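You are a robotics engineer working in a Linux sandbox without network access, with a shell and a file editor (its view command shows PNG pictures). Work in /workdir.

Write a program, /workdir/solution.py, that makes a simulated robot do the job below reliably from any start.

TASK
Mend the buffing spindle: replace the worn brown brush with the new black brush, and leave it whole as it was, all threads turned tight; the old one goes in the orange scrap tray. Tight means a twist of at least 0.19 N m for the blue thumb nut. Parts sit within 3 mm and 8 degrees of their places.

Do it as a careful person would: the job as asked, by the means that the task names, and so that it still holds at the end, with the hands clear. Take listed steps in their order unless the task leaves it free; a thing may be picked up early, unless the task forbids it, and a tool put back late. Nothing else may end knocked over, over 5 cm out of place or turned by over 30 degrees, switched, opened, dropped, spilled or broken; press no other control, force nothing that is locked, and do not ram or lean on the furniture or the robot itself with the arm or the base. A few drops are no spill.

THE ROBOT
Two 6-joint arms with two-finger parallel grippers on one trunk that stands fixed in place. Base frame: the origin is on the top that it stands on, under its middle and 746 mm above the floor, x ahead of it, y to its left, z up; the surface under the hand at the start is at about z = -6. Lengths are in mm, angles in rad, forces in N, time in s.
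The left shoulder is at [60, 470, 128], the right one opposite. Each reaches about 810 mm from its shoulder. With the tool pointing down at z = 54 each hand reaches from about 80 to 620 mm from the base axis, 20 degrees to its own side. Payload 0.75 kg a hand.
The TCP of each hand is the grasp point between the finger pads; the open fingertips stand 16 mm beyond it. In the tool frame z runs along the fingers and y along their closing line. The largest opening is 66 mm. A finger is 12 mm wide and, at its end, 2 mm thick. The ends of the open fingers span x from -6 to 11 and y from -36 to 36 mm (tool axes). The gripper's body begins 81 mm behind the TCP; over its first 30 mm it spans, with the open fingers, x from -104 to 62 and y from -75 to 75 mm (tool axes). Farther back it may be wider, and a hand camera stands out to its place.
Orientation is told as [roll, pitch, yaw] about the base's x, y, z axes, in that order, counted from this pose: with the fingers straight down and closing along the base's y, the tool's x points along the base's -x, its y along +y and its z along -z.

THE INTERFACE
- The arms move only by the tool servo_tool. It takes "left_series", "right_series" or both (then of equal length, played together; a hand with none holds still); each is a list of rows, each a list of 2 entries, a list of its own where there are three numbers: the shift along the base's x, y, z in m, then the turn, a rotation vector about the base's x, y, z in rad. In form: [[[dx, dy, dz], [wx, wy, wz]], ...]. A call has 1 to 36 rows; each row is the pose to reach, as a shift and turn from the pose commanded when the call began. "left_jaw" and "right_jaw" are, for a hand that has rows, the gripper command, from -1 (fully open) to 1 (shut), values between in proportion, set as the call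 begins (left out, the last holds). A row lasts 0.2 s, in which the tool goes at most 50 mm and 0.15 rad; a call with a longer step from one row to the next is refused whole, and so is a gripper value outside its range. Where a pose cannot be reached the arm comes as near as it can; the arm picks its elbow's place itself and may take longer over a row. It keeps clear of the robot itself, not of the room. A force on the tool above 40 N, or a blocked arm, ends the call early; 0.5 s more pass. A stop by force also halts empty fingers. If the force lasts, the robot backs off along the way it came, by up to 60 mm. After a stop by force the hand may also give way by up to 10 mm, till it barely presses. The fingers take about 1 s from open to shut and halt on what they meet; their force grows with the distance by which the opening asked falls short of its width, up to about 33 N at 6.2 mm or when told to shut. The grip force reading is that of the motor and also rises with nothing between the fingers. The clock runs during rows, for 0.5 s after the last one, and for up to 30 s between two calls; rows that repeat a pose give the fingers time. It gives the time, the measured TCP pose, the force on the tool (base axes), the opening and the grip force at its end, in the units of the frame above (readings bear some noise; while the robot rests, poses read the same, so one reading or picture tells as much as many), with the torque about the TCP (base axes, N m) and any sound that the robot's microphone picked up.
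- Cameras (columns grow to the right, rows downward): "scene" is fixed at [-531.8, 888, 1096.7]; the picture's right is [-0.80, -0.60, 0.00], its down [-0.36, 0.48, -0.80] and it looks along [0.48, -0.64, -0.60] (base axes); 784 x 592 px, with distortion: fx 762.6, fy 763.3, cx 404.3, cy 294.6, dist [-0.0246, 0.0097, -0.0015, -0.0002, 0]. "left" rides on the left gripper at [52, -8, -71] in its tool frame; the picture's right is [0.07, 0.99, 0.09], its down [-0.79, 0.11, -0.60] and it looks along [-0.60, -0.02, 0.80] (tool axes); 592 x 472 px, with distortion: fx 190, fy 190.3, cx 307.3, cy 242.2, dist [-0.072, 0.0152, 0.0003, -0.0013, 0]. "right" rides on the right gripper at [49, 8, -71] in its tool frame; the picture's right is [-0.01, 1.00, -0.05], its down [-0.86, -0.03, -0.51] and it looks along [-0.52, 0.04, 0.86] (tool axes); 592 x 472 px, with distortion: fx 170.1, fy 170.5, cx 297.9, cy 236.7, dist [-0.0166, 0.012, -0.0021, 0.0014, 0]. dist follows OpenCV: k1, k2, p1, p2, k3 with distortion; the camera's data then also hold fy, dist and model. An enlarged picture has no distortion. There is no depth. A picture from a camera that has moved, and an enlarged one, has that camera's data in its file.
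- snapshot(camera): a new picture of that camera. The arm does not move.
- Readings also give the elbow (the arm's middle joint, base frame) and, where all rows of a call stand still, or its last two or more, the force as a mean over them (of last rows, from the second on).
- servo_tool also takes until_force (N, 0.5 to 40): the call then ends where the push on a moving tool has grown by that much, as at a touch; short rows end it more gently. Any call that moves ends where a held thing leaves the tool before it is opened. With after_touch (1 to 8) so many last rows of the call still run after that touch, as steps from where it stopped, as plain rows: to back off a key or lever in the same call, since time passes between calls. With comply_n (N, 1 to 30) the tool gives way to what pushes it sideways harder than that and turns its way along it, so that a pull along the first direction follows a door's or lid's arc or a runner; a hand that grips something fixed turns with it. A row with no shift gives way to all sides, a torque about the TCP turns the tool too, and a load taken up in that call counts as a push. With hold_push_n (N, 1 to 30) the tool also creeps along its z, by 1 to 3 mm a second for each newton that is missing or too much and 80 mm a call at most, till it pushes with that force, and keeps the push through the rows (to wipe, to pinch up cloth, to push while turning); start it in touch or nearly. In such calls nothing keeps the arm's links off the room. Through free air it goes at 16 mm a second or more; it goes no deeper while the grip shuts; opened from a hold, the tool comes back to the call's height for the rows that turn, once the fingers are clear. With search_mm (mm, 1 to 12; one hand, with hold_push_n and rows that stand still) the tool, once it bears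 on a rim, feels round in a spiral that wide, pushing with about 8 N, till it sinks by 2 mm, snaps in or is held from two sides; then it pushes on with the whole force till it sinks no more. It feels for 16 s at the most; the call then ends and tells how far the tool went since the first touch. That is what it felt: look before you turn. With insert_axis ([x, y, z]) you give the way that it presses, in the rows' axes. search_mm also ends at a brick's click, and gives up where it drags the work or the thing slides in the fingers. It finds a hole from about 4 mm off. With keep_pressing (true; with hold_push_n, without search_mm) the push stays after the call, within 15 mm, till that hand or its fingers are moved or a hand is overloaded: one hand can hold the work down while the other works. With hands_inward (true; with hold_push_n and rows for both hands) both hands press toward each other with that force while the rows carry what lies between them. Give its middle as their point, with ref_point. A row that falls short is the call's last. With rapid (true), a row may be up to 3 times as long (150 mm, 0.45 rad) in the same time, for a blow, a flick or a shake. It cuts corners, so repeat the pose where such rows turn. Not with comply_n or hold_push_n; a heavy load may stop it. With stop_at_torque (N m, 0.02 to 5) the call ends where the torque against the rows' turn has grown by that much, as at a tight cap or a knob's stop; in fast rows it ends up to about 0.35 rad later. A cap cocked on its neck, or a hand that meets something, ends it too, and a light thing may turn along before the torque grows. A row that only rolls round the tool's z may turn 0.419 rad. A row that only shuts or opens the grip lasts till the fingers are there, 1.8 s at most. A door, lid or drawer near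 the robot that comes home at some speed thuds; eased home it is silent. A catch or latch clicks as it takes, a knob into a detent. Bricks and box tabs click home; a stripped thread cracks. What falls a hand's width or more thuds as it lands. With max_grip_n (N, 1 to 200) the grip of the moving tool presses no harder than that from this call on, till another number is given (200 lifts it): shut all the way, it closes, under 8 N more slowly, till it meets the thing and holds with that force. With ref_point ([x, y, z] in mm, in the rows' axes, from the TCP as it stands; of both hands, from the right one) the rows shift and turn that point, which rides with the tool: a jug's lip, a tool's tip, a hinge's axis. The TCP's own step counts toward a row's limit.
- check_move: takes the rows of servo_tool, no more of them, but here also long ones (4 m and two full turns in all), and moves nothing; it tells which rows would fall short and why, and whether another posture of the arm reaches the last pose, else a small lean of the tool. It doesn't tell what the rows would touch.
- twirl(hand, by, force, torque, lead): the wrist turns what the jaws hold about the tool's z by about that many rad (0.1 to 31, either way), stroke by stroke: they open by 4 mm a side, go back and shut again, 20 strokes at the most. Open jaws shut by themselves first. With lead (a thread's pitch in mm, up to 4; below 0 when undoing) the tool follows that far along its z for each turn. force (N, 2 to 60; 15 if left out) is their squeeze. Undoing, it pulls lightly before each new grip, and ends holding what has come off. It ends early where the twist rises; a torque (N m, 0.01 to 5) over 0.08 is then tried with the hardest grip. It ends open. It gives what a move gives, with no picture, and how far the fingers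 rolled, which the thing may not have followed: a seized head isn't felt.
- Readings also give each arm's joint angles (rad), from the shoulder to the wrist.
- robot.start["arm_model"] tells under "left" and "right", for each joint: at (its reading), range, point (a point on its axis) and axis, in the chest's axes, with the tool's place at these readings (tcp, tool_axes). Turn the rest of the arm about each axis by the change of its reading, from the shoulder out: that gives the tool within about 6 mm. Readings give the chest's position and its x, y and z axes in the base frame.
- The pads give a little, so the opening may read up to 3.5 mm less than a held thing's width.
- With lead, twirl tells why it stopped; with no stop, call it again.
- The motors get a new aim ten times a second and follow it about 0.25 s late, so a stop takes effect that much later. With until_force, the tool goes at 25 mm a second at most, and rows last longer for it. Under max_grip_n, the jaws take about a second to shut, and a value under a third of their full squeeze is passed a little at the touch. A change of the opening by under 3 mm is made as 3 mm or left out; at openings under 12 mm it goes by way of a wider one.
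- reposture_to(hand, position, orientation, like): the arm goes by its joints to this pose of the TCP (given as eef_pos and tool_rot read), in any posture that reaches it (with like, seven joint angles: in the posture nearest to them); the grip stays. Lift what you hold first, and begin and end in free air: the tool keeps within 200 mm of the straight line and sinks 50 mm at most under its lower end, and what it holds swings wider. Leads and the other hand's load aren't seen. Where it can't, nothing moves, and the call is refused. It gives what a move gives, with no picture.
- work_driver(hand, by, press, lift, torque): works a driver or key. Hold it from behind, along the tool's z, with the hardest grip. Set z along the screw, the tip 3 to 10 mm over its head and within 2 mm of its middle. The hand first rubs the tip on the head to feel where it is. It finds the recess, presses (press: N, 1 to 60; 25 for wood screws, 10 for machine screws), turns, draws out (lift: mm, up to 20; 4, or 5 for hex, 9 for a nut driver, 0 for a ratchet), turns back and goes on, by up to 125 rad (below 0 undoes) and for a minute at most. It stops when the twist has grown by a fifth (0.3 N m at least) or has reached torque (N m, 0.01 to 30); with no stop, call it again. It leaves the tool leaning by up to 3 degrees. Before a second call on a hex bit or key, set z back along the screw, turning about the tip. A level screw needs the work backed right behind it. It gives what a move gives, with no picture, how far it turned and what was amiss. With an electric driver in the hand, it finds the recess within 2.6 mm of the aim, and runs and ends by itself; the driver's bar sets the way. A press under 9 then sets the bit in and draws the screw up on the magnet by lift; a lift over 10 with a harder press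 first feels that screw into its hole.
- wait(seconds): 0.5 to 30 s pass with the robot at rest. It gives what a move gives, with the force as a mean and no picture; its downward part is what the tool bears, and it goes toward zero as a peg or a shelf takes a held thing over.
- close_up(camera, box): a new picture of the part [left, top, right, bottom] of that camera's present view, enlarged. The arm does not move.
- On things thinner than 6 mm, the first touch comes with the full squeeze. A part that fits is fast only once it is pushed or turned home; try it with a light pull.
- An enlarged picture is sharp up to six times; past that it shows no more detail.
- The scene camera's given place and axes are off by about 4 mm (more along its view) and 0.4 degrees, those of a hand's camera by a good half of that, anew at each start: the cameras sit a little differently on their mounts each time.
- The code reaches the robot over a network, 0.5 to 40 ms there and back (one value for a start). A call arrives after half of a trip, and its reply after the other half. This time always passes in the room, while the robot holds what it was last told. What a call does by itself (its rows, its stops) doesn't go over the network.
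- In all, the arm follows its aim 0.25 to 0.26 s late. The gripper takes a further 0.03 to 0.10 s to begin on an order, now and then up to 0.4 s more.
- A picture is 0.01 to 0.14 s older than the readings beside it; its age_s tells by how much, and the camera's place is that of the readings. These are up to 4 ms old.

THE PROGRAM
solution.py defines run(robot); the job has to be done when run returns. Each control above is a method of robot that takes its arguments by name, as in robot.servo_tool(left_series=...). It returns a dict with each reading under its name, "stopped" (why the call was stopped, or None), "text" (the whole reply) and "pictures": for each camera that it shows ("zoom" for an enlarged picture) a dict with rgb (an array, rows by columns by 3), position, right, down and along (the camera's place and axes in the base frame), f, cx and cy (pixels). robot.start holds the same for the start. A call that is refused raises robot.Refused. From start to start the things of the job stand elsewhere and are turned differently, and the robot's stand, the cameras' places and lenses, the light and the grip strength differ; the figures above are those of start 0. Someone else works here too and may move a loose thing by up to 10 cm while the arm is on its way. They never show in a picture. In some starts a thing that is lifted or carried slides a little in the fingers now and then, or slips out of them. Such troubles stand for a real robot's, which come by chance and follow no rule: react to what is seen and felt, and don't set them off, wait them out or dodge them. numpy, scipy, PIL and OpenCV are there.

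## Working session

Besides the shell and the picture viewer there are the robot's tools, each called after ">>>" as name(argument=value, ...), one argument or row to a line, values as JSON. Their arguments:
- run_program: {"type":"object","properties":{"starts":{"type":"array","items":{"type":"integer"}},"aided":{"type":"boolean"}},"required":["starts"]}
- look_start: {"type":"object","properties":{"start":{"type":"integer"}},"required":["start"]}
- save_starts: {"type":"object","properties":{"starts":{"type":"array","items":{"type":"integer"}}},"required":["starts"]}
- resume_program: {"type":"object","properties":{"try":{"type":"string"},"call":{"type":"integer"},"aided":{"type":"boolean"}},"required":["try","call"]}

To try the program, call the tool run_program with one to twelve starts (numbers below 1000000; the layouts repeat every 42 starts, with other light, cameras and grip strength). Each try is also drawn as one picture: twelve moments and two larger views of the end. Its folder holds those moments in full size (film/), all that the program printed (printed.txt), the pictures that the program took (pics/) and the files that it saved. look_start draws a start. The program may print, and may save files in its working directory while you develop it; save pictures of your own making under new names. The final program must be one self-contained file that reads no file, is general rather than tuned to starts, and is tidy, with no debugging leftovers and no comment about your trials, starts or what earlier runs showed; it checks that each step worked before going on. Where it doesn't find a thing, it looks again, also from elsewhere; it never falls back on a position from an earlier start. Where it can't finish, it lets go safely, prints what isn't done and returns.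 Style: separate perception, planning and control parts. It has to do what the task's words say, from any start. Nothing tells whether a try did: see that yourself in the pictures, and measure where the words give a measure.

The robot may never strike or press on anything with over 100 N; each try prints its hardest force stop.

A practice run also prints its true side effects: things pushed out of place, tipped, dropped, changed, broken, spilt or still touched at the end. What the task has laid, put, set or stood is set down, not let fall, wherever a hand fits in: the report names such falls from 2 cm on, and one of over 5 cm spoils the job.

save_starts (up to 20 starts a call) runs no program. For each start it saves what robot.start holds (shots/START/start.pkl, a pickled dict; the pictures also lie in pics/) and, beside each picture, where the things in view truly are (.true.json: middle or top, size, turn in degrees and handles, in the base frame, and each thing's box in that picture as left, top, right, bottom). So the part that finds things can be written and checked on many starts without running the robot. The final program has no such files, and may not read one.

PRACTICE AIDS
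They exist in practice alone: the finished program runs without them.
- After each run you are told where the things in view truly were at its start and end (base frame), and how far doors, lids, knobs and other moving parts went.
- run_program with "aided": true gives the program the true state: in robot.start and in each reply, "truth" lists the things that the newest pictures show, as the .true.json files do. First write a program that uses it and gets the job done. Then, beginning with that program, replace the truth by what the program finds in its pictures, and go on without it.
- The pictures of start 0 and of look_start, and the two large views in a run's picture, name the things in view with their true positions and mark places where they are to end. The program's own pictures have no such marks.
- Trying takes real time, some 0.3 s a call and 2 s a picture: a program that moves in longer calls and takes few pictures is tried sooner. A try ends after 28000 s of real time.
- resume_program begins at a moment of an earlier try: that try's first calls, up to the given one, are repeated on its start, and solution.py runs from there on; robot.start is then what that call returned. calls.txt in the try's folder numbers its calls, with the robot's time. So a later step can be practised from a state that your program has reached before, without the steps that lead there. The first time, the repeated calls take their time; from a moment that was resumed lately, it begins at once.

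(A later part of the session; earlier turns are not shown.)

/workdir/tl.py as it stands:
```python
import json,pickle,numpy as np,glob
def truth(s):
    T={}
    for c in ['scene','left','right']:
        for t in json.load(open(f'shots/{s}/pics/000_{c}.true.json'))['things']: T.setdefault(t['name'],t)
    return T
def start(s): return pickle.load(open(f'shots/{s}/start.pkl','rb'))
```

>>> run_program(
  starts=[2,7,10],
  aided=true,
)

```text
start 2: the program ran to its end; ended at 1 s after 4 calls; force stops 0; side effects: none; picture: runs/004_start2/film.png
truly, at the start (base frame, mm): buffing spindle middle [259.0, 29.0, 64.0], turned -99.0 degrees; cotton buffing wheel middle [259.0, 29.0, 36.0], turned -99.0 degrees; steel spacer middle [259.0, 29.0, 55.0], turned -99.0 degrees; new black brush middle [330.0, 138.0, 24.0], turned -142.0 degrees; clamp flange middle [259.0, 29.0, 110.0], turned -99.0 degrees; blue thumb nut middle [259.0, 29.0, 125.0], turned -99.0 degrees; worn brown brush middle [259.0, 29.0, 82.0], turned -99.0 degrees; scrap top [361.0, -247.0, -2.0], turned -109.0 degrees; brush board middle [381.0, 178.0, 4.0], turned -99.0 degrees; orange scrap tray middle [361.0, -247.0, 9.0], turned -109.0 degrees; leaflet middle [589.0, 33.0, 126.0], turned -95.0 degrees
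truly, at the end (base frame, mm): buffing spindle middle [259.0, 29.0, 64.0], turned -99.0 degrees; cotton buffing wheel middle [259.0, 29.0, 36.0], turned -99.0 degrees; steel spacer middle [259.0, 29.0, 55.0], turned -99.0 degrees; new black brush middle [330.0, 138.0, 24.0], turned -142.0 degrees; clamp flange middle [259.0, 29.0, 110.0], turned -99.0 degrees; blue thumb nut middle [259.0, 29.0, 125.0], turned -99.0 degrees; worn brown brush middle [259.0, 29.0, 82.0], turned -99.0 degrees; scrap top [361.0, -247.0, -2.0], turned -109.0 degrees; brush board middle [381.0, 178.0, 4.0], turned -99.0 degrees; orange scrap tray middle [361.0, -247.0, 9.0], turned -109.0 degrees; leaflet middle [589.0, 33.0, 126.0], turned -95.0 degrees
0, 89.0, 28.0], 'yaw': -99.0, 'tilt': 0, 'foot_top_z': [22.0, 50.0]}, {'name': 'steel spacer', 'centre': [259.0, 29.0, 55.0], 'size': [30.0, 30.0, 11.0], 'yaw': -99.0, 'tilt': 0, 'foot_top_z': [50.0, 61.0]}, {'name': 'new black brush', 'centre': [330.0, 138.0, 24.0], 'size': [95.0, 95.0, 43.0], 'yaw': -142.0, 'tilt': 0, 'foot_top_z': [2.0, 45.0]}, {'name': 'clamp flange', 'centre': [259.0, 29.0, 110.0], 'size': [41.0, 41.0, 13.0], 'yaw': -99.0, 'tilt': 0, 'foot_top_z': [103.0, 116.0]}, {'name': 'blue thumb nut', 'centre': [259.0, 29.0, 125.0], 'size': [33.0, 33.0, 16.0], 'yaw': -99.0, 'tilt': 0, 'foot_top_z': [117.0, 133.0]}, {'name': 'worn brown brush', 'centre': [259.0, 29.0, 82.0], 'size': [95.0, 95.0, 43.0], 'yaw': -99.0, 'tilt': 0, 'foot_top_z': [61.0, 103.0]}, {'name': 'scrap', 'top': [361.0, -247.0, -2.0], 'size': [174.0, 145.0], 'yaw': -109.0}, {'name': 'brush board', 'centre': [381.0, 178.0, 4.0], 'size': [121.0, 121.0, 21.0], 'yaw': -99.0, 'tilt': 0, 'foot_top_z': [-6.0, 15.0]}, {'name': 'orange scrap tray', 'centre': [361.0, -247.0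, 9.0], 'size': [180.0, 151.0, 30.0], 'yaw': -109.0, 'tilt': 0, 'foot_top_z': [-6.0, 24.0]}, {'name': 'leaflet', 'centre': [589.0, 33.0, 126.0], 'size': [420.0, 193.0, 265.0], 'yaw': -95.0, 'tilt': 0, 'foot_top_z': [-6.0, 259.0]}]
4.04 times; it has an f, cx and cy of its own {'position': array([-342.7, -656.7,  318.9]), 'right': array([ 0.7529, -0.6581,  0.    ]), 'down': array([-0.1136, -0.13  , -0.985 ]), 'along': array([ 0.6482,  0.7416, -0.1727]), 'f': 3203.6, 'cx': 388.9, 'cy': -19.8, 'age_s': 0.067, 'rgb': (591, 784, 3)}
4.24 times; it has an f, cx and cy of its own {'position': array([-342.7, -656.7,  318.9]), 'right': array([ 0.7529, -0.6581,  0.    ]), 'down': array([-0.1136, -0.13  , -0.985 ]), 'along': array([ 0.6482,  0.7416, -0.1727]), 'f': 3363.6, 'cx': 446.2, 'cy': -50.7, 'age_s': 0.086, 'rgb': (591, 784, 3)}
10.55 times; it has an f, cx and cy of its own {'position': array([-342.7, -656.7,  318.9]), 'right': array([ 0.7529, -0.6581,  0.    ]), 'down': array([-0.1136, -0.13  , -0.985 ]), 'along': array([ 0.6482,  0.7416, -0.1727]), 'f': 8375.1, 'cx': 383.1, 'cy': 0.8, 'age_s': 0.082, 'rgb': (591, 784, 3)}
1.62 times; it has an f, cx and cy of its own {'position': array([-342.7, -656.7,  318.9]), 'right': array([ 0.7529, -0.6581,  0.    ]), 'down': array([-0.1136, -0.13  , -0.985 ]), 'along': array([ 0.6482,  0.7416, -0.1727]), 'f': 1286.2, 'cx': 111.8, 'cy': 302.8, 'age_s': 0.084, 'rgb': (591, 784, 3)}

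start 7: the program ran to its end; ended at 1 s after 4 calls; force stops 0; side effects: none; picture: runs/004_start7/film.png
truly, at the start (base frame, mm): buffing spindle middle [374.0, 108.0, 70.0], turned -93.0 degrees; cotton buffing wheel middle [374.0, 108.0, 42.0], turned -93.0 degrees; steel spacer middle [374.0, 108.0, 61.0], turned -93.0 degrees; new black brush middle [319.0, 312.0, 30.0], turned -164.0 degrees; clamp flange middle [374.0, 108.0, 117.0], turned -93.0 degrees; blue thumb nut middle [374.0, 108.0, 132.0], turned -93.0 degrees; worn brown brush middle [374.0, 108.0, 88.0], turned -93.0 degrees; scrap top [393.0, -67.0, 4.0], turned -82.0 degrees; orange scrap tray middle [393.0, -67.0, 16.0], turned -82.0 degrees; brush board middle [346.0, 303.0, 10.0], turned -74.0 degrees; leaflet middle [588.0, 127.0, 132.0], turned -83.0 degrees; red lead middle [371.0, -393.0, 2.0]; red plug middle [309.0, -415.0, 7.0], turned 172.0 degrees; red plug middle [266.0, -422.0, 5.0], turned -142.0 degrees
truly, at the end (base frame, mm): buffing spindle middle [374.0, 108.0, 70.0], turned -93.0 degrees; cotton buffing wheel middle [374.0, 108.0, 42.0], turned -93.0 degrees; steel spacer middle [374.0, 108.0, 61.0], turned -93.0 degrees; new black brush middle [319.0, 312.0, 30.0], turned -164.0 degrees; clamp flange middle [374.0, 108.0, 117.0], turned -93.0 degrees; blue thumb nut middle [374.0, 108.0, 132.0], turned -93.0 degrees; worn brown brush middle [374.0, 108.0, 88.0], turned -93.0 degrees; scrap top [393.0, -67.0, 4.0], turned -82.0 degrees; orange scrap tray middle [393.0, -67.0, 16.0], turned -82.0 degrees; brush board middle [346.0, 303.0, 10.0], turned -74.0 degrees; leaflet middle [588.0, 127.0, 132.0], turned -83.0 degrees; red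 lead middle [371.0, -393.0, 2.0]; red plug middle [309.0, -415.0, 7.0], turned 172.0 degrees; red plug middle [266.0, -422.0, 5.0], turned -142.0 degrees
 0, 'foot_top_z': [56.0, 67.0]}, {'name': 'new black brush', 'centre': [319.0, 312.0, 30.0], 'size': [96.0, 96.0, 43.0], 'yaw': -164.0, 'tilt': 1, 'foot_top_z': [7.0, 53.0]}, {'name': 'clamp flange', 'centre': [374.0, 108.0, 117.0], 'size': [41.0, 41.0, 13.0], 'yaw': -93.0, 'tilt': 0, 'foot_top_z': [110.0, 123.0]}, {'name': 'blue thumb nut', 'centre': [374.0, 108.0, 132.0], 'size': [34.0, 34.0, 16.0], 'yaw': -93.0, 'tilt': 0, 'foot_top_z': [124.0, 140.0]}, {'name': 'worn brown brush', 'centre': [374.0, 108.0, 88.0], 'size': [96.0, 96.0, 43.0], 'yaw': -93.0, 'tilt': 0, 'foot_top_z': [67.0, 110.0]}, {'name': 'scrap', 'top': [393.0, -67.0, 4.0], 'size': [164.0, 139.0], 'yaw': -82.0}, {'name': 'orange scrap tray', 'centre': [393.0, -67.0, 16.0], 'size': [170.0, 144.0, 32.0], 'yaw': -82.0, 'tilt': 0, 'foot_top_z': [-1.0, 32.0]}, {'name': 'brush board', 'centre': [346.0, 303.0, 10.0], 'size': [122.0, 122.0, 22.0], 'yaw': -74.0, 'tilt': 0, 'foot_top_z': [-1.0, 21.0]}, {'name': 'leaflet', 'centre': [588.0, 127.0, 132.0], 'size': [420.0, 193.0, 265.0], 'yaw': -83.0, 'tilt': 0, 'foot_top_z': [-1.0, 265.0]}, {'name': 'red lead', 'centre': [371.0, -393.0, 2.0], 'corners': [[406.0, -353.0, 1.0], [286.0, -411.0, 5.0], [286.0, -411.0, 5.0], [424.0, -387.0, 1.0]], 'top_z': 6.0}, {'name': 'red plug', 'centre': [309.0, -415.0, 7.0], 'size': [12.0, 12.0, 48.0], 'yaw': 172.0, 'tilt': 93, 'foot_top_z': [-1.0, 14.0]}, {'name': 'red plug', 'centre': [266.0, -422.0, 5.0], 'size': [12.0, 12.0, 48.0], 'yaw': -142.0, 'tilt': 90, 'foot_top_z': [-1.0, 11.0]}]
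4.00 times; it has an f, cx and cy of its own {'position': array([ 207.7, -647.3,  375.9]), 'right': array([ 0.9861, -0.1661,  0.    ]), 'down': array([-0.0533, -0.3168, -0.947 ]), 'along': array([ 0.1573,  0.9339, -0.3212]), 'f': 2811.6, 'cx': 262.3, 'cy': 158.7, 'age_s': 0.094, 'rgb': (591, 784, 3)}
4.53 times; it has an f, cx and cy of its own {'position': array([ 207.7, -647.3,  375.9]), 'right': array([ 0.9861, -0.1661,  0.    ]), 'down': array([-0.0533, -0.3168, -0.947 ]), 'along': array([ 0.1573,  0.9339, -0.3212]), 'f': 3177.3, 'cx': 549.0, 'cy': 242.5, 'age_s': 0.081, 'rgb': (591, 784, 3)}
10.05 times; it has an f, cx and cy of its own {'position': array([ 207.7, -647.3,  375.9]), 'right': array([ 0.9861, -0.1661,  0.    ]), 'down': array([-0.0533, -0.3168, -0.947 ]), 'along': array([ 0.1573,  0.9339, -0.3212]), 'f': 7053.1, 'cx': 62.3, 'cy': 448.4, 'age_s': 0.057, 'rgb': (591, 784, 3)}
792 is not a number from 0 to 784

start 10: the program ran to its end; ended at 1 s after 4 calls; force stops 0; side effects: none; picture: runs/004_start10/film.png
truly, at the start (base frame, mm): buffing spindle middle [299.0, 124.0, 64.0], turned -99.0 degrees; cotton buffing wheel middle [299.0, 124.0, 36.0], turned -99.0 degrees; steel spacer middle [299.0, 124.0, 56.0], turned -99.0 degrees; new black brush middle [391.0, 270.0, 24.0], turned 174.0 degrees; clamp flange middle [299.0, 124.0, 110.0], turned -99.0 degrees; blue thumb nut middle [299.0, 124.0, 128.0], turned -118.0 degrees; worn brown brush middle [299.0, 124.0, 83.0], turned -99.0 degrees; scrap top [335.0, -124.0, -1.0], turned -98.0 degrees; orange scrap tray middle [335.0, -124.0, 9.0], turned -98.0 degrees; brush board middle [366.0, 321.0, 5.0], turned -98.0 degrees; leaflet middle [612.0, -9.0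, 127.0], turned -84.0 degrees; white plug middle [284.0, 636.0, 0.0], turned 97.0 degrees; white lead middle [319.0, 698.0, -4.0]; red plug middle [260.0, -409.0, 1.0], turned 89.0 degrees
truly, at the end (base frame, mm): buffing spindle middle [299.0, 124.0, 64.0], turned -99.0 degrees; cotton buffing wheel middle [299.0, 124.0, 36.0], turned -99.0 degrees; steel spacer middle [299.0, 124.0, 56.0], turned -99.0 degrees; new black brush middle [391.0, 270.0, 24.0], turned 174.0 degrees; clamp flange middle [299.0, 124.0, 110.0], turned -99.0 degrees; blue thumb nut middle [299.0, 124.0, 128.0], turned -118.0 degrees; worn brown brush middle [299.0, 124.0, 83.0], turned -99.0 degrees; scrap top [335.0, -124.0, -1.0], turned -98.0 degrees; orange scrap tray middle [335.0, -124.0, 9.0], turned -98.0 degrees; brush board middle [366.0, 321.0, 5.0], turned -98.0 degrees; leaflet middle [612.0, -9.0, 127.0], turned -84.0 degrees; white plug middle [284.0, 636.0, 0.0], turned 97.0 degrees; white lead middle [319.0, 698.0, -4.0]; red plug middle [260.0, -409.0, 1.0], turned 89.0 degrees
99.0, 'tilt': 0, 'foot_top_z': [104.0, 117.0]}, {'name': 'blue thumb nut', 'centre': [299.0, 124.0, 128.0], 'size': [33.0, 33.0, 16.0], 'yaw': -118.0, 'tilt': 0, 'foot_top_z': [120.0, 136.0]}, {'name': 'worn brown brush', 'centre': [299.0, 124.0, 83.0], 'size': [95.0, 95.0, 43.0], 'yaw': -99.0, 'tilt': 0, 'foot_top_z': [61.0, 104.0]}, {'name': 'scrap', 'top': [335.0, -124.0, -1.0], 'size': [174.0, 148.0], 'yaw': -98.0}, {'name': 'orange scrap tray', 'centre': [335.0, -124.0, 9.0], 'size': [180.0, 154.0, 29.0], 'yaw': -98.0, 'tilt': 0, 'foot_top_z': [-5.0, 24.0]}, {'name': 'brush board', 'centre': [366.0, 321.0, 5.0], 'size': [121.0, 121.0, 21.0], 'yaw': -98.0, 'tilt': 0, 'foot_top_z': [-5.0,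 16.0]}, {'name': 'leaflet', 'centre': [612.0, -9.0, 127.0], 'size': [420.0, 193.0, 265.0], 'yaw': -84.0, 'tilt': 0, 'foot_top_z': [-5.0, 260.0]}, {'name': 'white plug', 'centre': [284.0, 636.0, 0.0], 'size': [12.0, 12.0, 47.0], 'yaw': 97.0, 'tilt': 90, 'foot_top_z': [-6.0, 7.0]}, {'name': 'white lead', 'centre': [319.0, 698.0, -4.0], 'corners': [[332.0, 756.0, -6.0], [240.0, 659.0, 0.0], [305.0, 638.0, 0.0], [362.0, 735.0, -5.0]], 'top_z': 0.0}, {'name': 'red plug', 'centre': [260.0, -409.0, 1.0], 'size': [12.0, 12.0, 47.0], 'yaw': 89.0, 'tilt': 90, 'foot_top_z': [-6.0, 7.0]}]
3.84 times; it has an f, cx and cy of its own {'position': array([-235.6,  544.3,  628.7]), 'right': array([-0.7211, -0.6928,  0.    ]), 'down': array([-0.3716,  0.3867, -0.844 ]), 'along': array([ 0.5848, -0.6086, -0.5363]), 'f': 2988.4, 'cx': 720.0, 'cy': -99.9, 'age_s': 0.043, 'rgb': (591, 784, 3)}
3.42 times; it has an f, cx and cy of its own {'position': array([-235.6,  544.3,  628.7]), 'right': array([-0.7211, -0.6928,  0.    ]), 'down': array([-0.3716,  0.3867, -0.844 ]), 'along': array([ 0.5848, -0.6086, -0.5363]), 'f': 2659.3, 'cx': 1215.5, 'cy': -240.1, 'age_s': 0.043, 'rgb': (591, 784, 3)}
9.67 times; it has an f, cx and cy of its own {'position': array([-235.6,  544.3,  628.7]), 'right': array([-0.7211, -0.6928,  0.    ]), 'down': array([-0.3716,  0.3867, -0.844 ]), 'along': array([ 0.5848, -0.6086, -0.5363]), 'f': 7521.3, 'cx': 1248.2, 'cy': -251.9, 'age_s': 0.02, 'rgb': (591, 784, 3)}
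1.59 times; it has an f, cx and cy of its own {'position': array([-235.6,  544.3,  628.7]), 'right': array([-0.7211, -0.6928,  0.    ]), 'down': array([-0.3716,  0.3867, -0.844 ]), 'along': array([ 0.5848, -0.6086, -0.5363]), 'f': 1234.0, 'cx': 652.2, 'cy': 416.3, 'age_s': 0.043, 'rgb': (591, 784, 3)}
```

```bash
cd /workdir; ls runs/004_start2 runs/004_start2/*/; cat > mont.py <<'E'
import sys
from PIL import Image
def mont(out,files,cols=2,w=None):
    ims=[Image.open(f).convert('RGB') if isinstance(f,str) else f for f in files]
    if w: ims=[i.resize((w,int(i.height*w/i.width)),Image.LANCZOS) for i in ims]
    W=max(i.width for i in ims);H=max(i.height for i in ims)
    M=Image.new('RGB',(W*cols,H*((len(ims)+cols-1)//cols)))
    for k,i in enumerate(ims): M.paste(i,((k%cols)*W,(k//cols)*H))
    M.save(out)
if __name__=='__main__':
    mont(sys.argv[1],sys.argv[4:],int(sys.argv[2]),int(sys.argv[3]) or None)
E
python3 mont.py v/a.png 2 0 runs/004_start10/z_leaflet.png runs/004_start2/z_buffing_spindle.png runs/004_start10/z_new_black_brush.png runs/004_start7/z_blue_thumb_nut.png; head -c 600 runs/004_start2/printed.txt
```

```text
runs/004_start2:
calls.txt
film
film.png
pics
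printed.txt
solution.py
z_blue_thumb_nut.png
z_buffing_spindle.png
z_leaflet.png
z_new_black_brush.png

runs/004_start2/film/:
00_0s.png
01_0s.png
02_0s.png
03_0s.png
04_0s.png
05_0s.png
06_1s.png
07_1s.png
08_1s.png
09_1s.png
10_1s.png
11_1s.png

runs/004_start2/pics/:
000_left.json
000_left.png
000_right.json
000_right.png
000_scene.json
000_scene.png
001_zoom.json
001_zoom.png
002_zoom.json
002_zoom.png
003_zoom.json
003_zoom.png
004_zoom.json
004_zoom.png
[{'name': 'buffing spindle', 'centre': [259.0, 29.0, 64.0], 'size': [123.0, 123.0, 140.0], 'yaw': -99.0, 'tilt': 0, 'foot_top_z': [-6.0, 133.0]}, {'name': 'cotton buffing wheel', 'centre': [259.0, 29.0, 36.0], 'size': [89.0, 89.0, 28.0], 'yaw': -99.0, 'tilt': 0, 'foot_top_z': [22.0, 50.0]}, {'name': 'steel spacer', 'centre': [259.0, 29.0, 55.0], 'size': [30.0, 30.0, 11.0], 'yaw': -99.0, 'tilt': 0, 'foot_top_z': [50.0, 61.0]}, {'name': 'new black brush', 'centre': [330.0, 138.0, 24.0], 'size': [95.0, 95.0, 43.0], 'yaw': -142.0, 'tilt': 0, 'foot_top_z': [2.0, 45.0]}, {'name': 'clamp flange', 'ce
```

View /workdir/v/a.png

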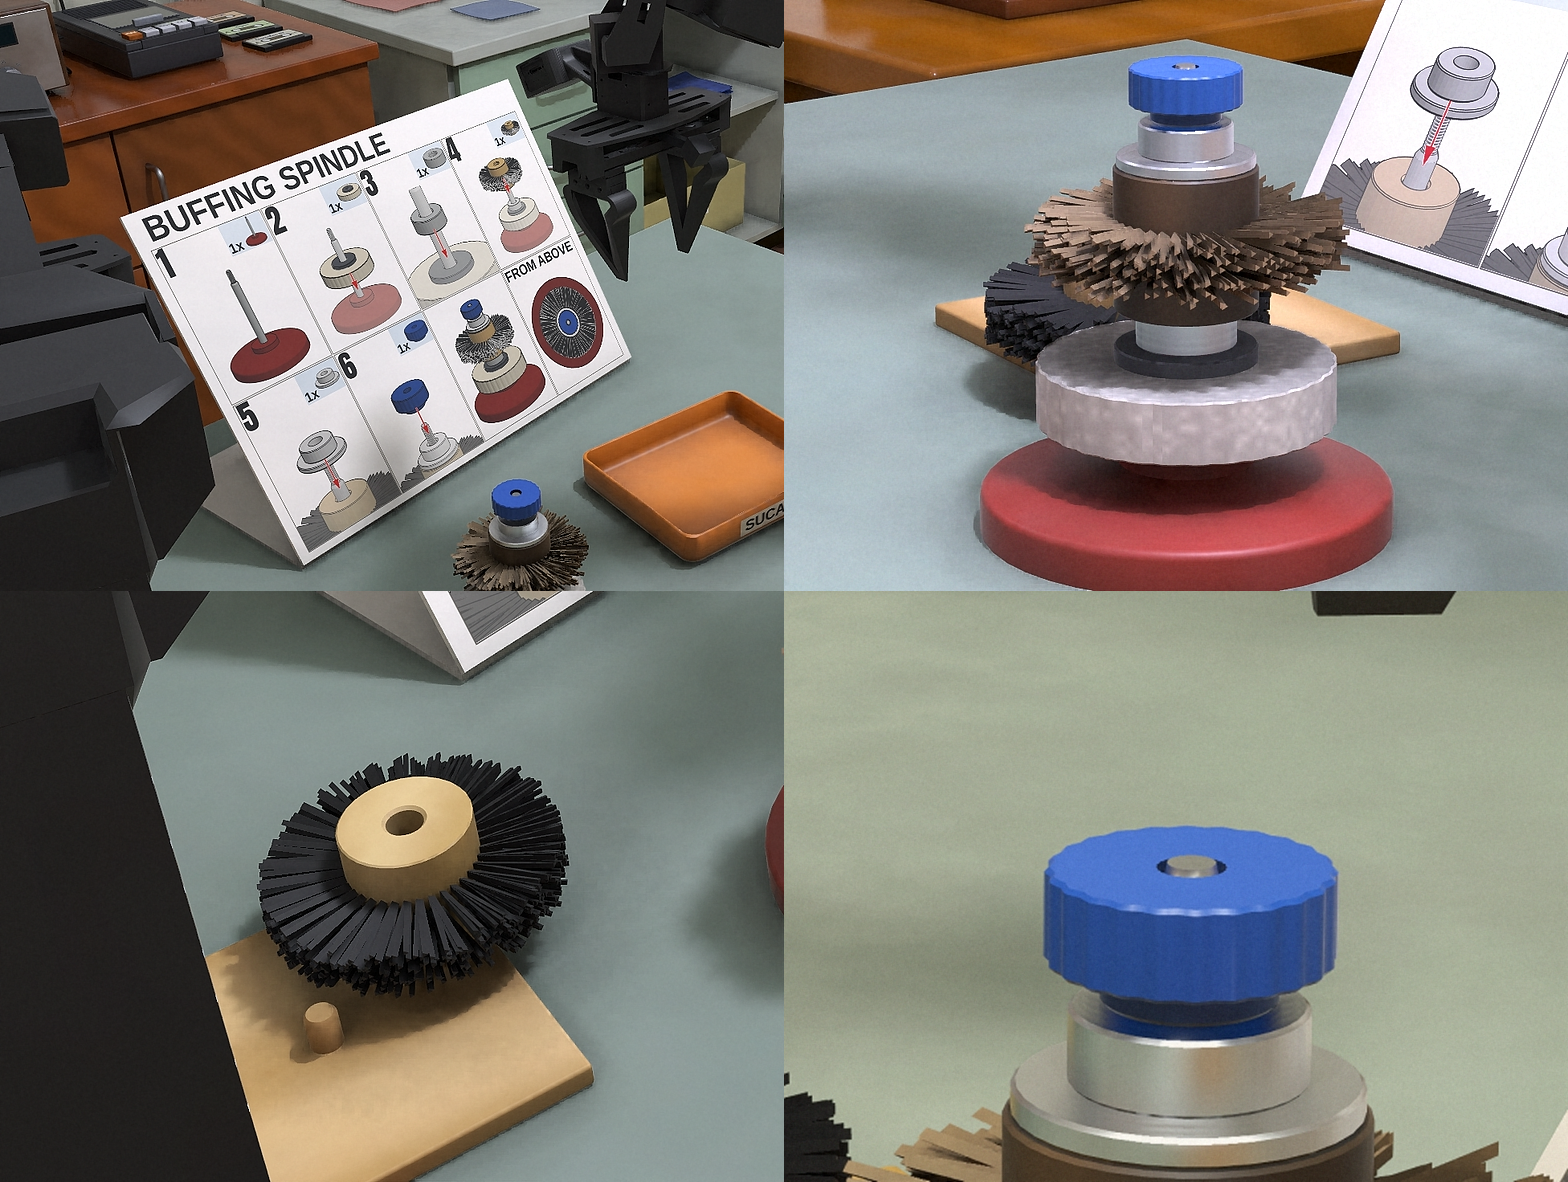

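```bash
cd /workdir; python3 -c "
from tl import *
for s in range(60):
    T=truth(s); d=start(s)
    b=T['new black brush'];sp=T['buffing spindle'];n=T['blue thumb nut'];bb=T.get('brush board')
    print(s,'new',b['centre'],'tilt',b['tilt'],b['foot_top_z'],'table',sp['foot_top_z'],'board',bb and np.round(np.array(bb['centre'])-b['centre'])[:2],'nutyaw',n['yaw']-sp['yaw'],n['foot_top_z'][0]-T['clamp flange']['foot_top_z'][1], [ (round(d['pictures'][c]['f']),d['pictures'][c]['rgb'].shape[:2]) for c in ('scene','left','right')])
"
cat > solution.py <<'E'
from PIL import Image
def run(robot):
    for i,box in enumerate([[50,140,180,240],[140,120,270,220],[80,215,210,315],[180,180,310,280]]):
        o=robot.close_up(camera='scene',box=box)
        Image.fromarray(o['pictures']['zoom']['rgb']).save(f'z{i}.png')
E
```

```text
0 new [317.0, 126.0, 24.0] tilt 1 [1.0, 47.0] table [-6.0, 135.0] board [23. 16.] nutyaw 0.0 1.0 [(763, (592, 784)), (190, (472, 592)), (170, (472, 592))]
1 new [328.0, 352.0, 28.0] tilt 1 [4.0, 51.0] table [-3.0, 141.0] board [-33.  10.] nutyaw 210.0 2.0 [(763, (592, 784)), (213, (472, 592)), (206, (472, 592))]
2 new [330.0, 138.0, 24.0] tilt 0 [2.0, 45.0] table [-6.0, 133.0] board [51. 40.] nutyaw 0.0 1.0 [(794, (592, 784)), (190, (472, 592)), (184, (472, 592))]
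3 new [297.0, 65.0, 31.0] tilt 0 [8.0, 54.0] table [-1.0, 148.0] board None nutyaw 0.0 1.0 [(786, (592, 784)), (203, (472, 592)), (207, (472, 592))]
4 new [343.0, 377.0, 28.0] tilt 0 [5.0, 50.0] table [-3.0, 143.0] board [-51. -54.] nutyaw 44.0 2.0 [(778, (592, 784)), (288, (472, 592)), (212, (472, 592))]
5 new [366.0, 222.0, 23.0] tilt 1 [1.0, 45.0] table [-7.0, 132.0] board [-10.  38.] nutyaw 0.0 0.0 [(633, (592, 784)), (198, (472, 592)), (195, (472, 592))]
6 new [309.0, 337.0, 27.0] tilt 1 [5.0, 50.0] table [-3.0, 136.0] board [-29.  19.] nutyaw 98.0 2.0 [(763, (592, 784)), (190, (472, 592)), (200, (472, 592))]
7 new [319.0, 312.0, 30.0] tilt 1 [7.0, 53.0] table [-1.0, 140.0] board [27. -9.] nutyaw 0.0 1.0 [(702, (592, 784)), (198, (472, 592)), (212, (472, 592))]
8 new [386.0, 269.0, 26.0] tilt 1 [4.0, 49.0] table [-4.0, 136.0] board [-32. -27.] nutyaw 0.0 1.0 [(794, (592, 784)), (209, (472, 592)), (195, (472, 592))]
9 new [318.0, 242.0, 22.0] tilt 0 [-1.0, 45.0] table [-10.0, 139.0] board [-15.  63.] nutyaw -130.0 1.0 [(716, (592, 784)), (204, (472, 592)), (185, (472, 592))]
10 new [391.0, 270.0, 24.0] tilt 0 [3.0, 46.0] table [-5.0, 134.0] board [-25.  51.] nutyaw -19.0 3.0 [(778, (592, 784)), (179, (472, 592)), (218, (472, 592))]
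11 new [301.0, 327.0, 26.0] tilt 0 [5.0, 47.0] table [-4.0, 136.0] board [0. 0.] nutyaw 0.0 1.0 [(786, (592, 784)), (213, (472, 592)), (219, (472, 592))]
12 new [443.0, 217.0, 22.0] tilt 0 [-1.0, 44.0] table [-10.0, 138.0] board None nutyaw 278.0 1.0 [(718, (592, 784)), (223, (472, 592)), (264, (472, 592))]
13 new [409.0, 194.0, 22.0] tilt 0 [0.0, 44.0] table [-9.0, 136.0] board [-38. -47.] nutyaw 241.0 2.0 [(676, (592, 784)), (202, (472, 592)), (215, (472, 592))]
14 new [375.0, 348.0, 23.0] tilt 14 [-10.0, 56.0] table [-3.0, 139.0] board [-48. -91.] nutyaw 0.0 0.0 [(739, (592, 784)), (211, (472, 592)), (226, (472, 592))]
15 new [336.0, 288.0, 24.0] tilt 1 [1.0, 48.0] table [-8.0, 140.0] board [46. 20.] nutyaw 0.0 1.0 [(763, (592, 784)), (238, (472, 592)), (234, (472, 592))]
16 new [402.0, 251.0, 25.0] tilt 0 [3.0, 46.0] table [-5.0, 134.0] board [-47.  35.] nutyaw 186.0 3.0 [(725, (592, 784)), (230, (472, 592)), (198, (472, 592))]
17 new [353.0, 148.0, 30.0] tilt 1 [6.0, 53.0] table [-2.0, 143.0] board None nutyaw 0.0 1.0 [(734, (592, 784)), (231, (472, 592)), (218, (472, 592))]
18 new [393.0, 293.0, 26.0] tilt 1 [3.0, 49.0] table [-5.0, 138.0] board [  0. -39.] nutyaw -79.0 3.0 [(763, (592, 784)), (195, (472, 592)), (262, (472, 592))]
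19 new [267.0, 351.0, 23.0] tilt 0 [1.0, 45.0] table [-8.0, 135.0] board [ 54. -16.] nutyaw 0.0 0.0 [(786, (592, 784)), (216, (472, 592)), (189, (472, 592))]
20 new [380.0, 287.0, 27.0] tilt 1 [5.0, 50.0] table [-3.0, 140.0] board [-40.  22.] nutyaw 0.0 1.0 [(718, (592, 784)), (191, (472, 592)), (241, (472, 592))]
21 new [301.0, 215.0, 23.0] tilt 0 [2.0, 44.0] table [-6.0, 132.0] board [52. 24.] nutyaw 128.0 1.0 [(770, (592, 784)), (182, (472, 592)), (206, (472, 592))]
22 new [419.0, 320.0, 30.0] tilt 0 [8.0, 53.0] table [-1.0, 147.0] board [-53. -15.] nutyaw 139.0 1.0 [(786, (592, 784)), (220, (472, 592)), (185, (472, 592))]
23 new [285.0, 265.0, 21.0] tilt 0 [-1.0, 42.0] table [-9.0, 132.0] board [50. 56.] nutyaw 0.0 1.0 [(770, (592, 784)), (227, (472, 592)), (180, (472, 592))]
24 new [415.0, 161.0, 29.0] tilt 0 [8.0, 51.0] table [0.0, 139.0] board [-56.  15.] nutyaw 116.0 2.0 [(786, (592, 784)), (296, (472, 592)), (210, (472, 592))]
25 new [361.0, 119.0, 27.0] tilt 1 [4.0, 51.0] table [-5.0, 143.0] board [-39.  27.] nutyaw 220.0 2.0 [(770, (592, 784)), (227, (472, 592)), (204, (472, 592))]
26 new [365.0, 380.0, 19.0] tilt 0 [-2.0, 40.0] table [-2.0, 137.0] board [ -57. -125.] nutyaw 0.0 1.0 [(778, (592, 784)), (185, (472, 592)), (212, (472, 592))]
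27 new [431.0, 281.0, 25.0] tilt 1 [2.0, 48.0] table [-5.0, 137.0] board [-46.   3.] nutyaw -26.0 1.0 [(763, (592, 784)), (189, (472, 592)), (210, (472, 592))]
28 new [229.0, 247.0, 24.0] tilt 0 [1.0, 46.0] table [-8.0, 140.0] board [58. -9.] nutyaw -69.0 2.0 [(755, (592, 784)), (204, (472, 592)), (200, (472, 592))]
29 new [405.0, 289.0, 29.0] tilt 0 [7.0, 52.0] table [-2.0, 145.0] board [-52. -14.] nutyaw -115.0 1.0 [(794, (592, 784)), (212, (472, 592)), (219, (472, 592))]
30 new [361.0, 330.0, 31.0] tilt 1 [6.0, 55.0] table [-1.0, 147.0] board [-30.  -6.] nutyaw 48.0 2.0 [(755, (592, 784)), (182, (472, 592)), (228, (472, 592))]
31 new [325.0, 150.0, 22.0] tilt 1 [-2.0, 46.0] table [-10.0, 137.0] board None nutyaw 0.0 0.0 [(763, (592, 784)), (207, (472, 592)), (184, (472, 592))]
32 new [427.0, 138.0, 25.0] tilt 17 [-12.0, 62.0] table [-2.0, 138.0] board [-68.  45.] nutyaw -72.0 3.0 [(770, (592, 784)), (206, (472, 592)), (176, (472, 592))]
33 new [288.0, 295.0, 28.0] tilt 1 [5.0, 50.0] table [-2.0, 137.0] board [40. -9.] nutyaw 0.0 1.0 [(794, (592, 784)), (199, (472, 592)), (188, (472, 592))]
34 new [306.0, 190.0, 27.0] tilt 0 [5.0, 50.0] table [-4.0, 144.0] board [51. 42.] nutyaw 0.0 1.0 [(802, (592, 784)), (210, (472, 592)), (261, (472, 592))]
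35 new [358.0, 231.0, 29.0] tilt 1 [6.0, 53.0] table [-2.0, 146.0] board [  3. -52.] nutyaw 202.0 2.0 [(786, (592, 784)), (204, (472, 592)), (253, (472, 592))]
36 new [314.0, 297.0, 25.0] tilt 1 [2.0, 48.0] table [-6.0, 137.0] board [ 0. 37.] nutyaw -90.0 3.0 [(786, (592, 784)), (219, (472, 592)), (256, (472, 592))]
37 new [368.0, 230.0, 28.0] tilt 1 [4.0, 52.0] table [-4.0, 146.0] board [ 5. 46.] nutyaw 0.0 0.0 [(778, (592, 784)), (200, (472, 592)), (192, (472, 592))]
38 new [349.0, 36.0, 25.0] tilt 1 [3.0, 47.0] table [-5.0, 135.0] board None nutyaw 28.0 2.0 [(778, (592, 784)), (254, (472, 592)), (224, (472, 592))]
39 new [357.0, 185.0, 29.0] tilt 1 [7.0, 52.0] table [0.0, 138.0] board [ 34. -14.] nutyaw 275.0 3.0 [(794, (592, 784)), (220, (472, 592)), (196, (472, 592))]
40 new [358.0, 139.0, 28.0] tilt 1 [4.0, 51.0] table [-3.0, 141.0] board [-38.   1.] nutyaw -38.0 2.0 [(755, (592, 784)), (219, (472, 592)), (215, (472, 592))]
41 new [231.0, 247.0, 23.0] tilt 14 [-12.0, 59.0] table [-2.0, 136.0] board [75. 37.] nutyaw 144.0 2.0 [(760, (592, 784)), (193, (472, 592)), (214, (472, 592))]
42 new [317.0, 126.0, 24.0] tilt 1 [1.0, 47.0] table [-6.0, 135.0] board [23. 16.] nutyaw 0.0 1.0 [(762, (592, 784)), (263, (472, 592)), (186, (472, 592))]
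43 new [328.0, 352.0, 28.0] tilt 1 [4.0, 51.0] table [-3.0, 141.0] board [-33.  10.] nutyaw 210.0 2.0 [(802, (592, 784)), (179, (472, 592)), (189, (472, 592))]
44 new [330.0, 138.0, 24.0] tilt 0 [2.0, 45.0] table [-6.0, 133.0] board [51. 40.] nutyaw 0.0 1.0 [(770, (592, 784)), (209, (472, 592)), (197, (472, 592))]
45 new [297.0, 65.0, 31.0] tilt 0 [8.0, 54.0] table [-1.0, 148.0] board None nutyaw 0.0 1.0 [(755, (592, 784)), (205, (472, 592)), (197, (472, 592))]
46 new [343.0, 377.0, 28.0] tilt 0 [5.0, 50.0] table [-3.0, 143.0] board [-51. -54.] nutyaw 44.0 2.0 [(755, (592, 784)), (216, (472, 592)), (236, (472, 592))]
47 new [366.0, 222.0, 23.0] tilt 1 [1.0, 45.0] table [-7.0, 132.0] board [-10.  38.] nutyaw 0.0 0.0 [(763, (592, 784)), (212, (472, 592)), (194, (472, 592))]
48 new [309.0, 337.0, 27.0] tilt 1 [5.0, 50.0] table [-3.0, 136.0] board [-29.  19.] nutyaw 98.0 2.0 [(794, (592, 784)), (215, (472, 592)), (190, (472, 592))]
49 new [319.0, 312.0, 30.0] tilt 1 [7.0, 53.0] table [-1.0, 140.0] board [27. -9.] nutyaw 0.0 1.0 [(760, (592, 784)), (217, (472, 592)), (231, (472, 592))]
50 new [386.0, 269.0, 26.0] tilt 1 [4.0, 49.0] table [-4.0, 136.0] board [-32. -27.] nutyaw 0.0 1.0 [(770, (592, 784)), (187, (472, 592)), (178, (472, 592))]
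51 new [318.0, 242.0, 22.0] tilt 0 [-1.0, 45.0] table [-10.0, 139.0] board [-15.  63.] nutyaw -130.0 1.0 [(794, (592, 784)), (200, (472, 592)), (200, (472, 592))]
52 new [391.0, 270.0, 24.0] tilt 0 [3.0, 46.0] table [-5.0, 134.0] board [-25.  51.] nutyaw -19.0 3.0 [(786, (592, 784)), (217, (472, 592)), (219, (472, 592))]
53 new [301.0, 327.0, 26.0] tilt 0 [5.0, 47.0] table [-4.0, 136.0] board [0. 0.] nutyaw 0.0 1.0 [(763, (592, 784)), (188, (472, 592)), (182, (472, 592))]
54 new [443.0, 217.0, 22.0] tilt 0 [-1.0, 44.0] table [-10.0, 138.0] board [-32. -59.] nutyaw 278.0 1.0 [(763, (592, 784)), (191, (472, 592)), (223, (472, 592))]
55 new [409.0, 194.0, 22.0] tilt 0 [0.0, 44.0] table [-9.0, 136.0] board [-38. -47.] nutyaw 241.0 2.0 [(778, (592, 784)), (226, (472, 592)), (260, (472, 592))]
56 new [375.0, 348.0, 23.0] tilt 14 [-10.0, 56.0] table [-3.0, 139.0] board [-48. -91.] nutyaw 0.0 0.0 [(697, (592, 784)), (185, (472, 592)), (207, (472, 592))]
57 new [336.0, 288.0, 24.0] tilt 1 [1.0, 48.0] table [-8.0, 140.0] board [46. 20.] nutyaw 0.0 1.0 [(770, (592, 784)), (200, (472, 592)), (206, (472, 592))]
58 new [402.0, 251.0, 25.0] tilt 0 [3.0, 46.0] table [-5.0, 134.0] board [-47.  35.] nutyaw 186.0 3.0 [(786, (592, 784)), (182, (472, 592)), (258, (472, 592))]
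59 new [353.0, 148.0, 30.0] tilt 1 [6.0, 53.0] table [-2.0, 143.0] board None nutyaw 0.0 1.0 [(778, (592, 784)), (316, (472, 592)), (223, (472, 592))]
```

>>> run_program(
  starts=[10],
)

```text
start 10: the program ran to its end; ended at 1 s after 4 calls; force stops 0; side effects: none; picture: runs/005_start10/film.png
truly, at the start (base frame, mm): buffing spindle middle [299.0, 124.0, 64.0], turned -99.0 degrees; cotton buffing wheel middle [299.0, 124.0, 36.0], turned -99.0 degrees; steel spacer middle [299.0, 124.0, 56.0], turned -99.0 degrees; new black brush middle [391.0, 270.0, 24.0], turned 174.0 degrees; clamp flange middle [299.0, 124.0, 110.0], turned -99.0 degrees; blue thumb nut middle [299.0, 124.0, 128.0], turned -118.0 degrees; worn brown brush middle [299.0, 124.0, 83.0], turned -99.0 degrees; scrap top [335.0, -124.0, -1.0], turned -98.0 degrees; orange scrap tray middle [335.0, -124.0, 9.0], turned -98.0 degrees; brush board middle [366.0, 321.0, 5.0], turned -98.0 degrees; leaflet middle [612.0, -9.0, 127.0], turned -84.0 degrees; white plug middle [284.0, 636.0, 0.0], turned 97.0 degrees; white lead middle [319.0, 698.0, -4.0]; red plug middle [260.0, -409.0, 1.0], turned 89.0 degrees
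truly, at the end (base frame, mm): buffing spindle middle [299.0, 124.0, 64.0], turned -99.0 degrees; cotton buffing wheel middle [299.0, 124.0, 36.0], turned -99.0 degrees; steel spacer middle [299.0, 124.0, 56.0], turned -99.0 degrees; new black brush middle [391.0, 270.0, 24.0], turned 174.0 degrees; clamp flange middle [299.0, 124.0, 110.0], turned -99.0 degrees; blue thumb nut middle [299.0, 124.0, 128.0], turned -118.0 degrees; worn brown brush middle [299.0, 124.0, 83.0], turned -99.0 degrees; scrap top [335.0, -124.0, -1.0], turned -98.0 degrees; orange scrap tray middle [335.0, -124.0, 9.0], turned -98.0 degrees; brush board middle [366.0, 321.0, 5.0], turned -98.0 degrees; leaflet middle [612.0, -9.0, 127.0], turned -84.0 degrees; white plug middle [284.0, 636.0, 0.0], turned 97.0 degrees; white lead middle [319.0, 698.0, -4.0]; red plug middle [260.0, -409.0, 1.0], turned 89.0 degrees
```

```bash
cd /workdir; python3 mont.py v/a.png 2 0 runs/005_start10/z?.png; python3 -c "
from tl import *
from mont import mont
from PIL import Image
ims=[]
for s in [14,26,32,41,56,11]:
  for c in ['scene','left']:
    for t in json.load(open(f'shots/{s}/pics/000_{c}.true.json'))['things']:
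        if t['name']=='new black brush':
            b=t['box'];u=(b[0]+b[2])//2;v=(b[1]+b[3])//2
            ims.append(Image.open(f'shots/{s}/pics/000_{c}.png').crop((u-80,v-80,u+80,v+80)))
mont('v/b.png',ims,4,320)
"
```

```text
(no output)
```

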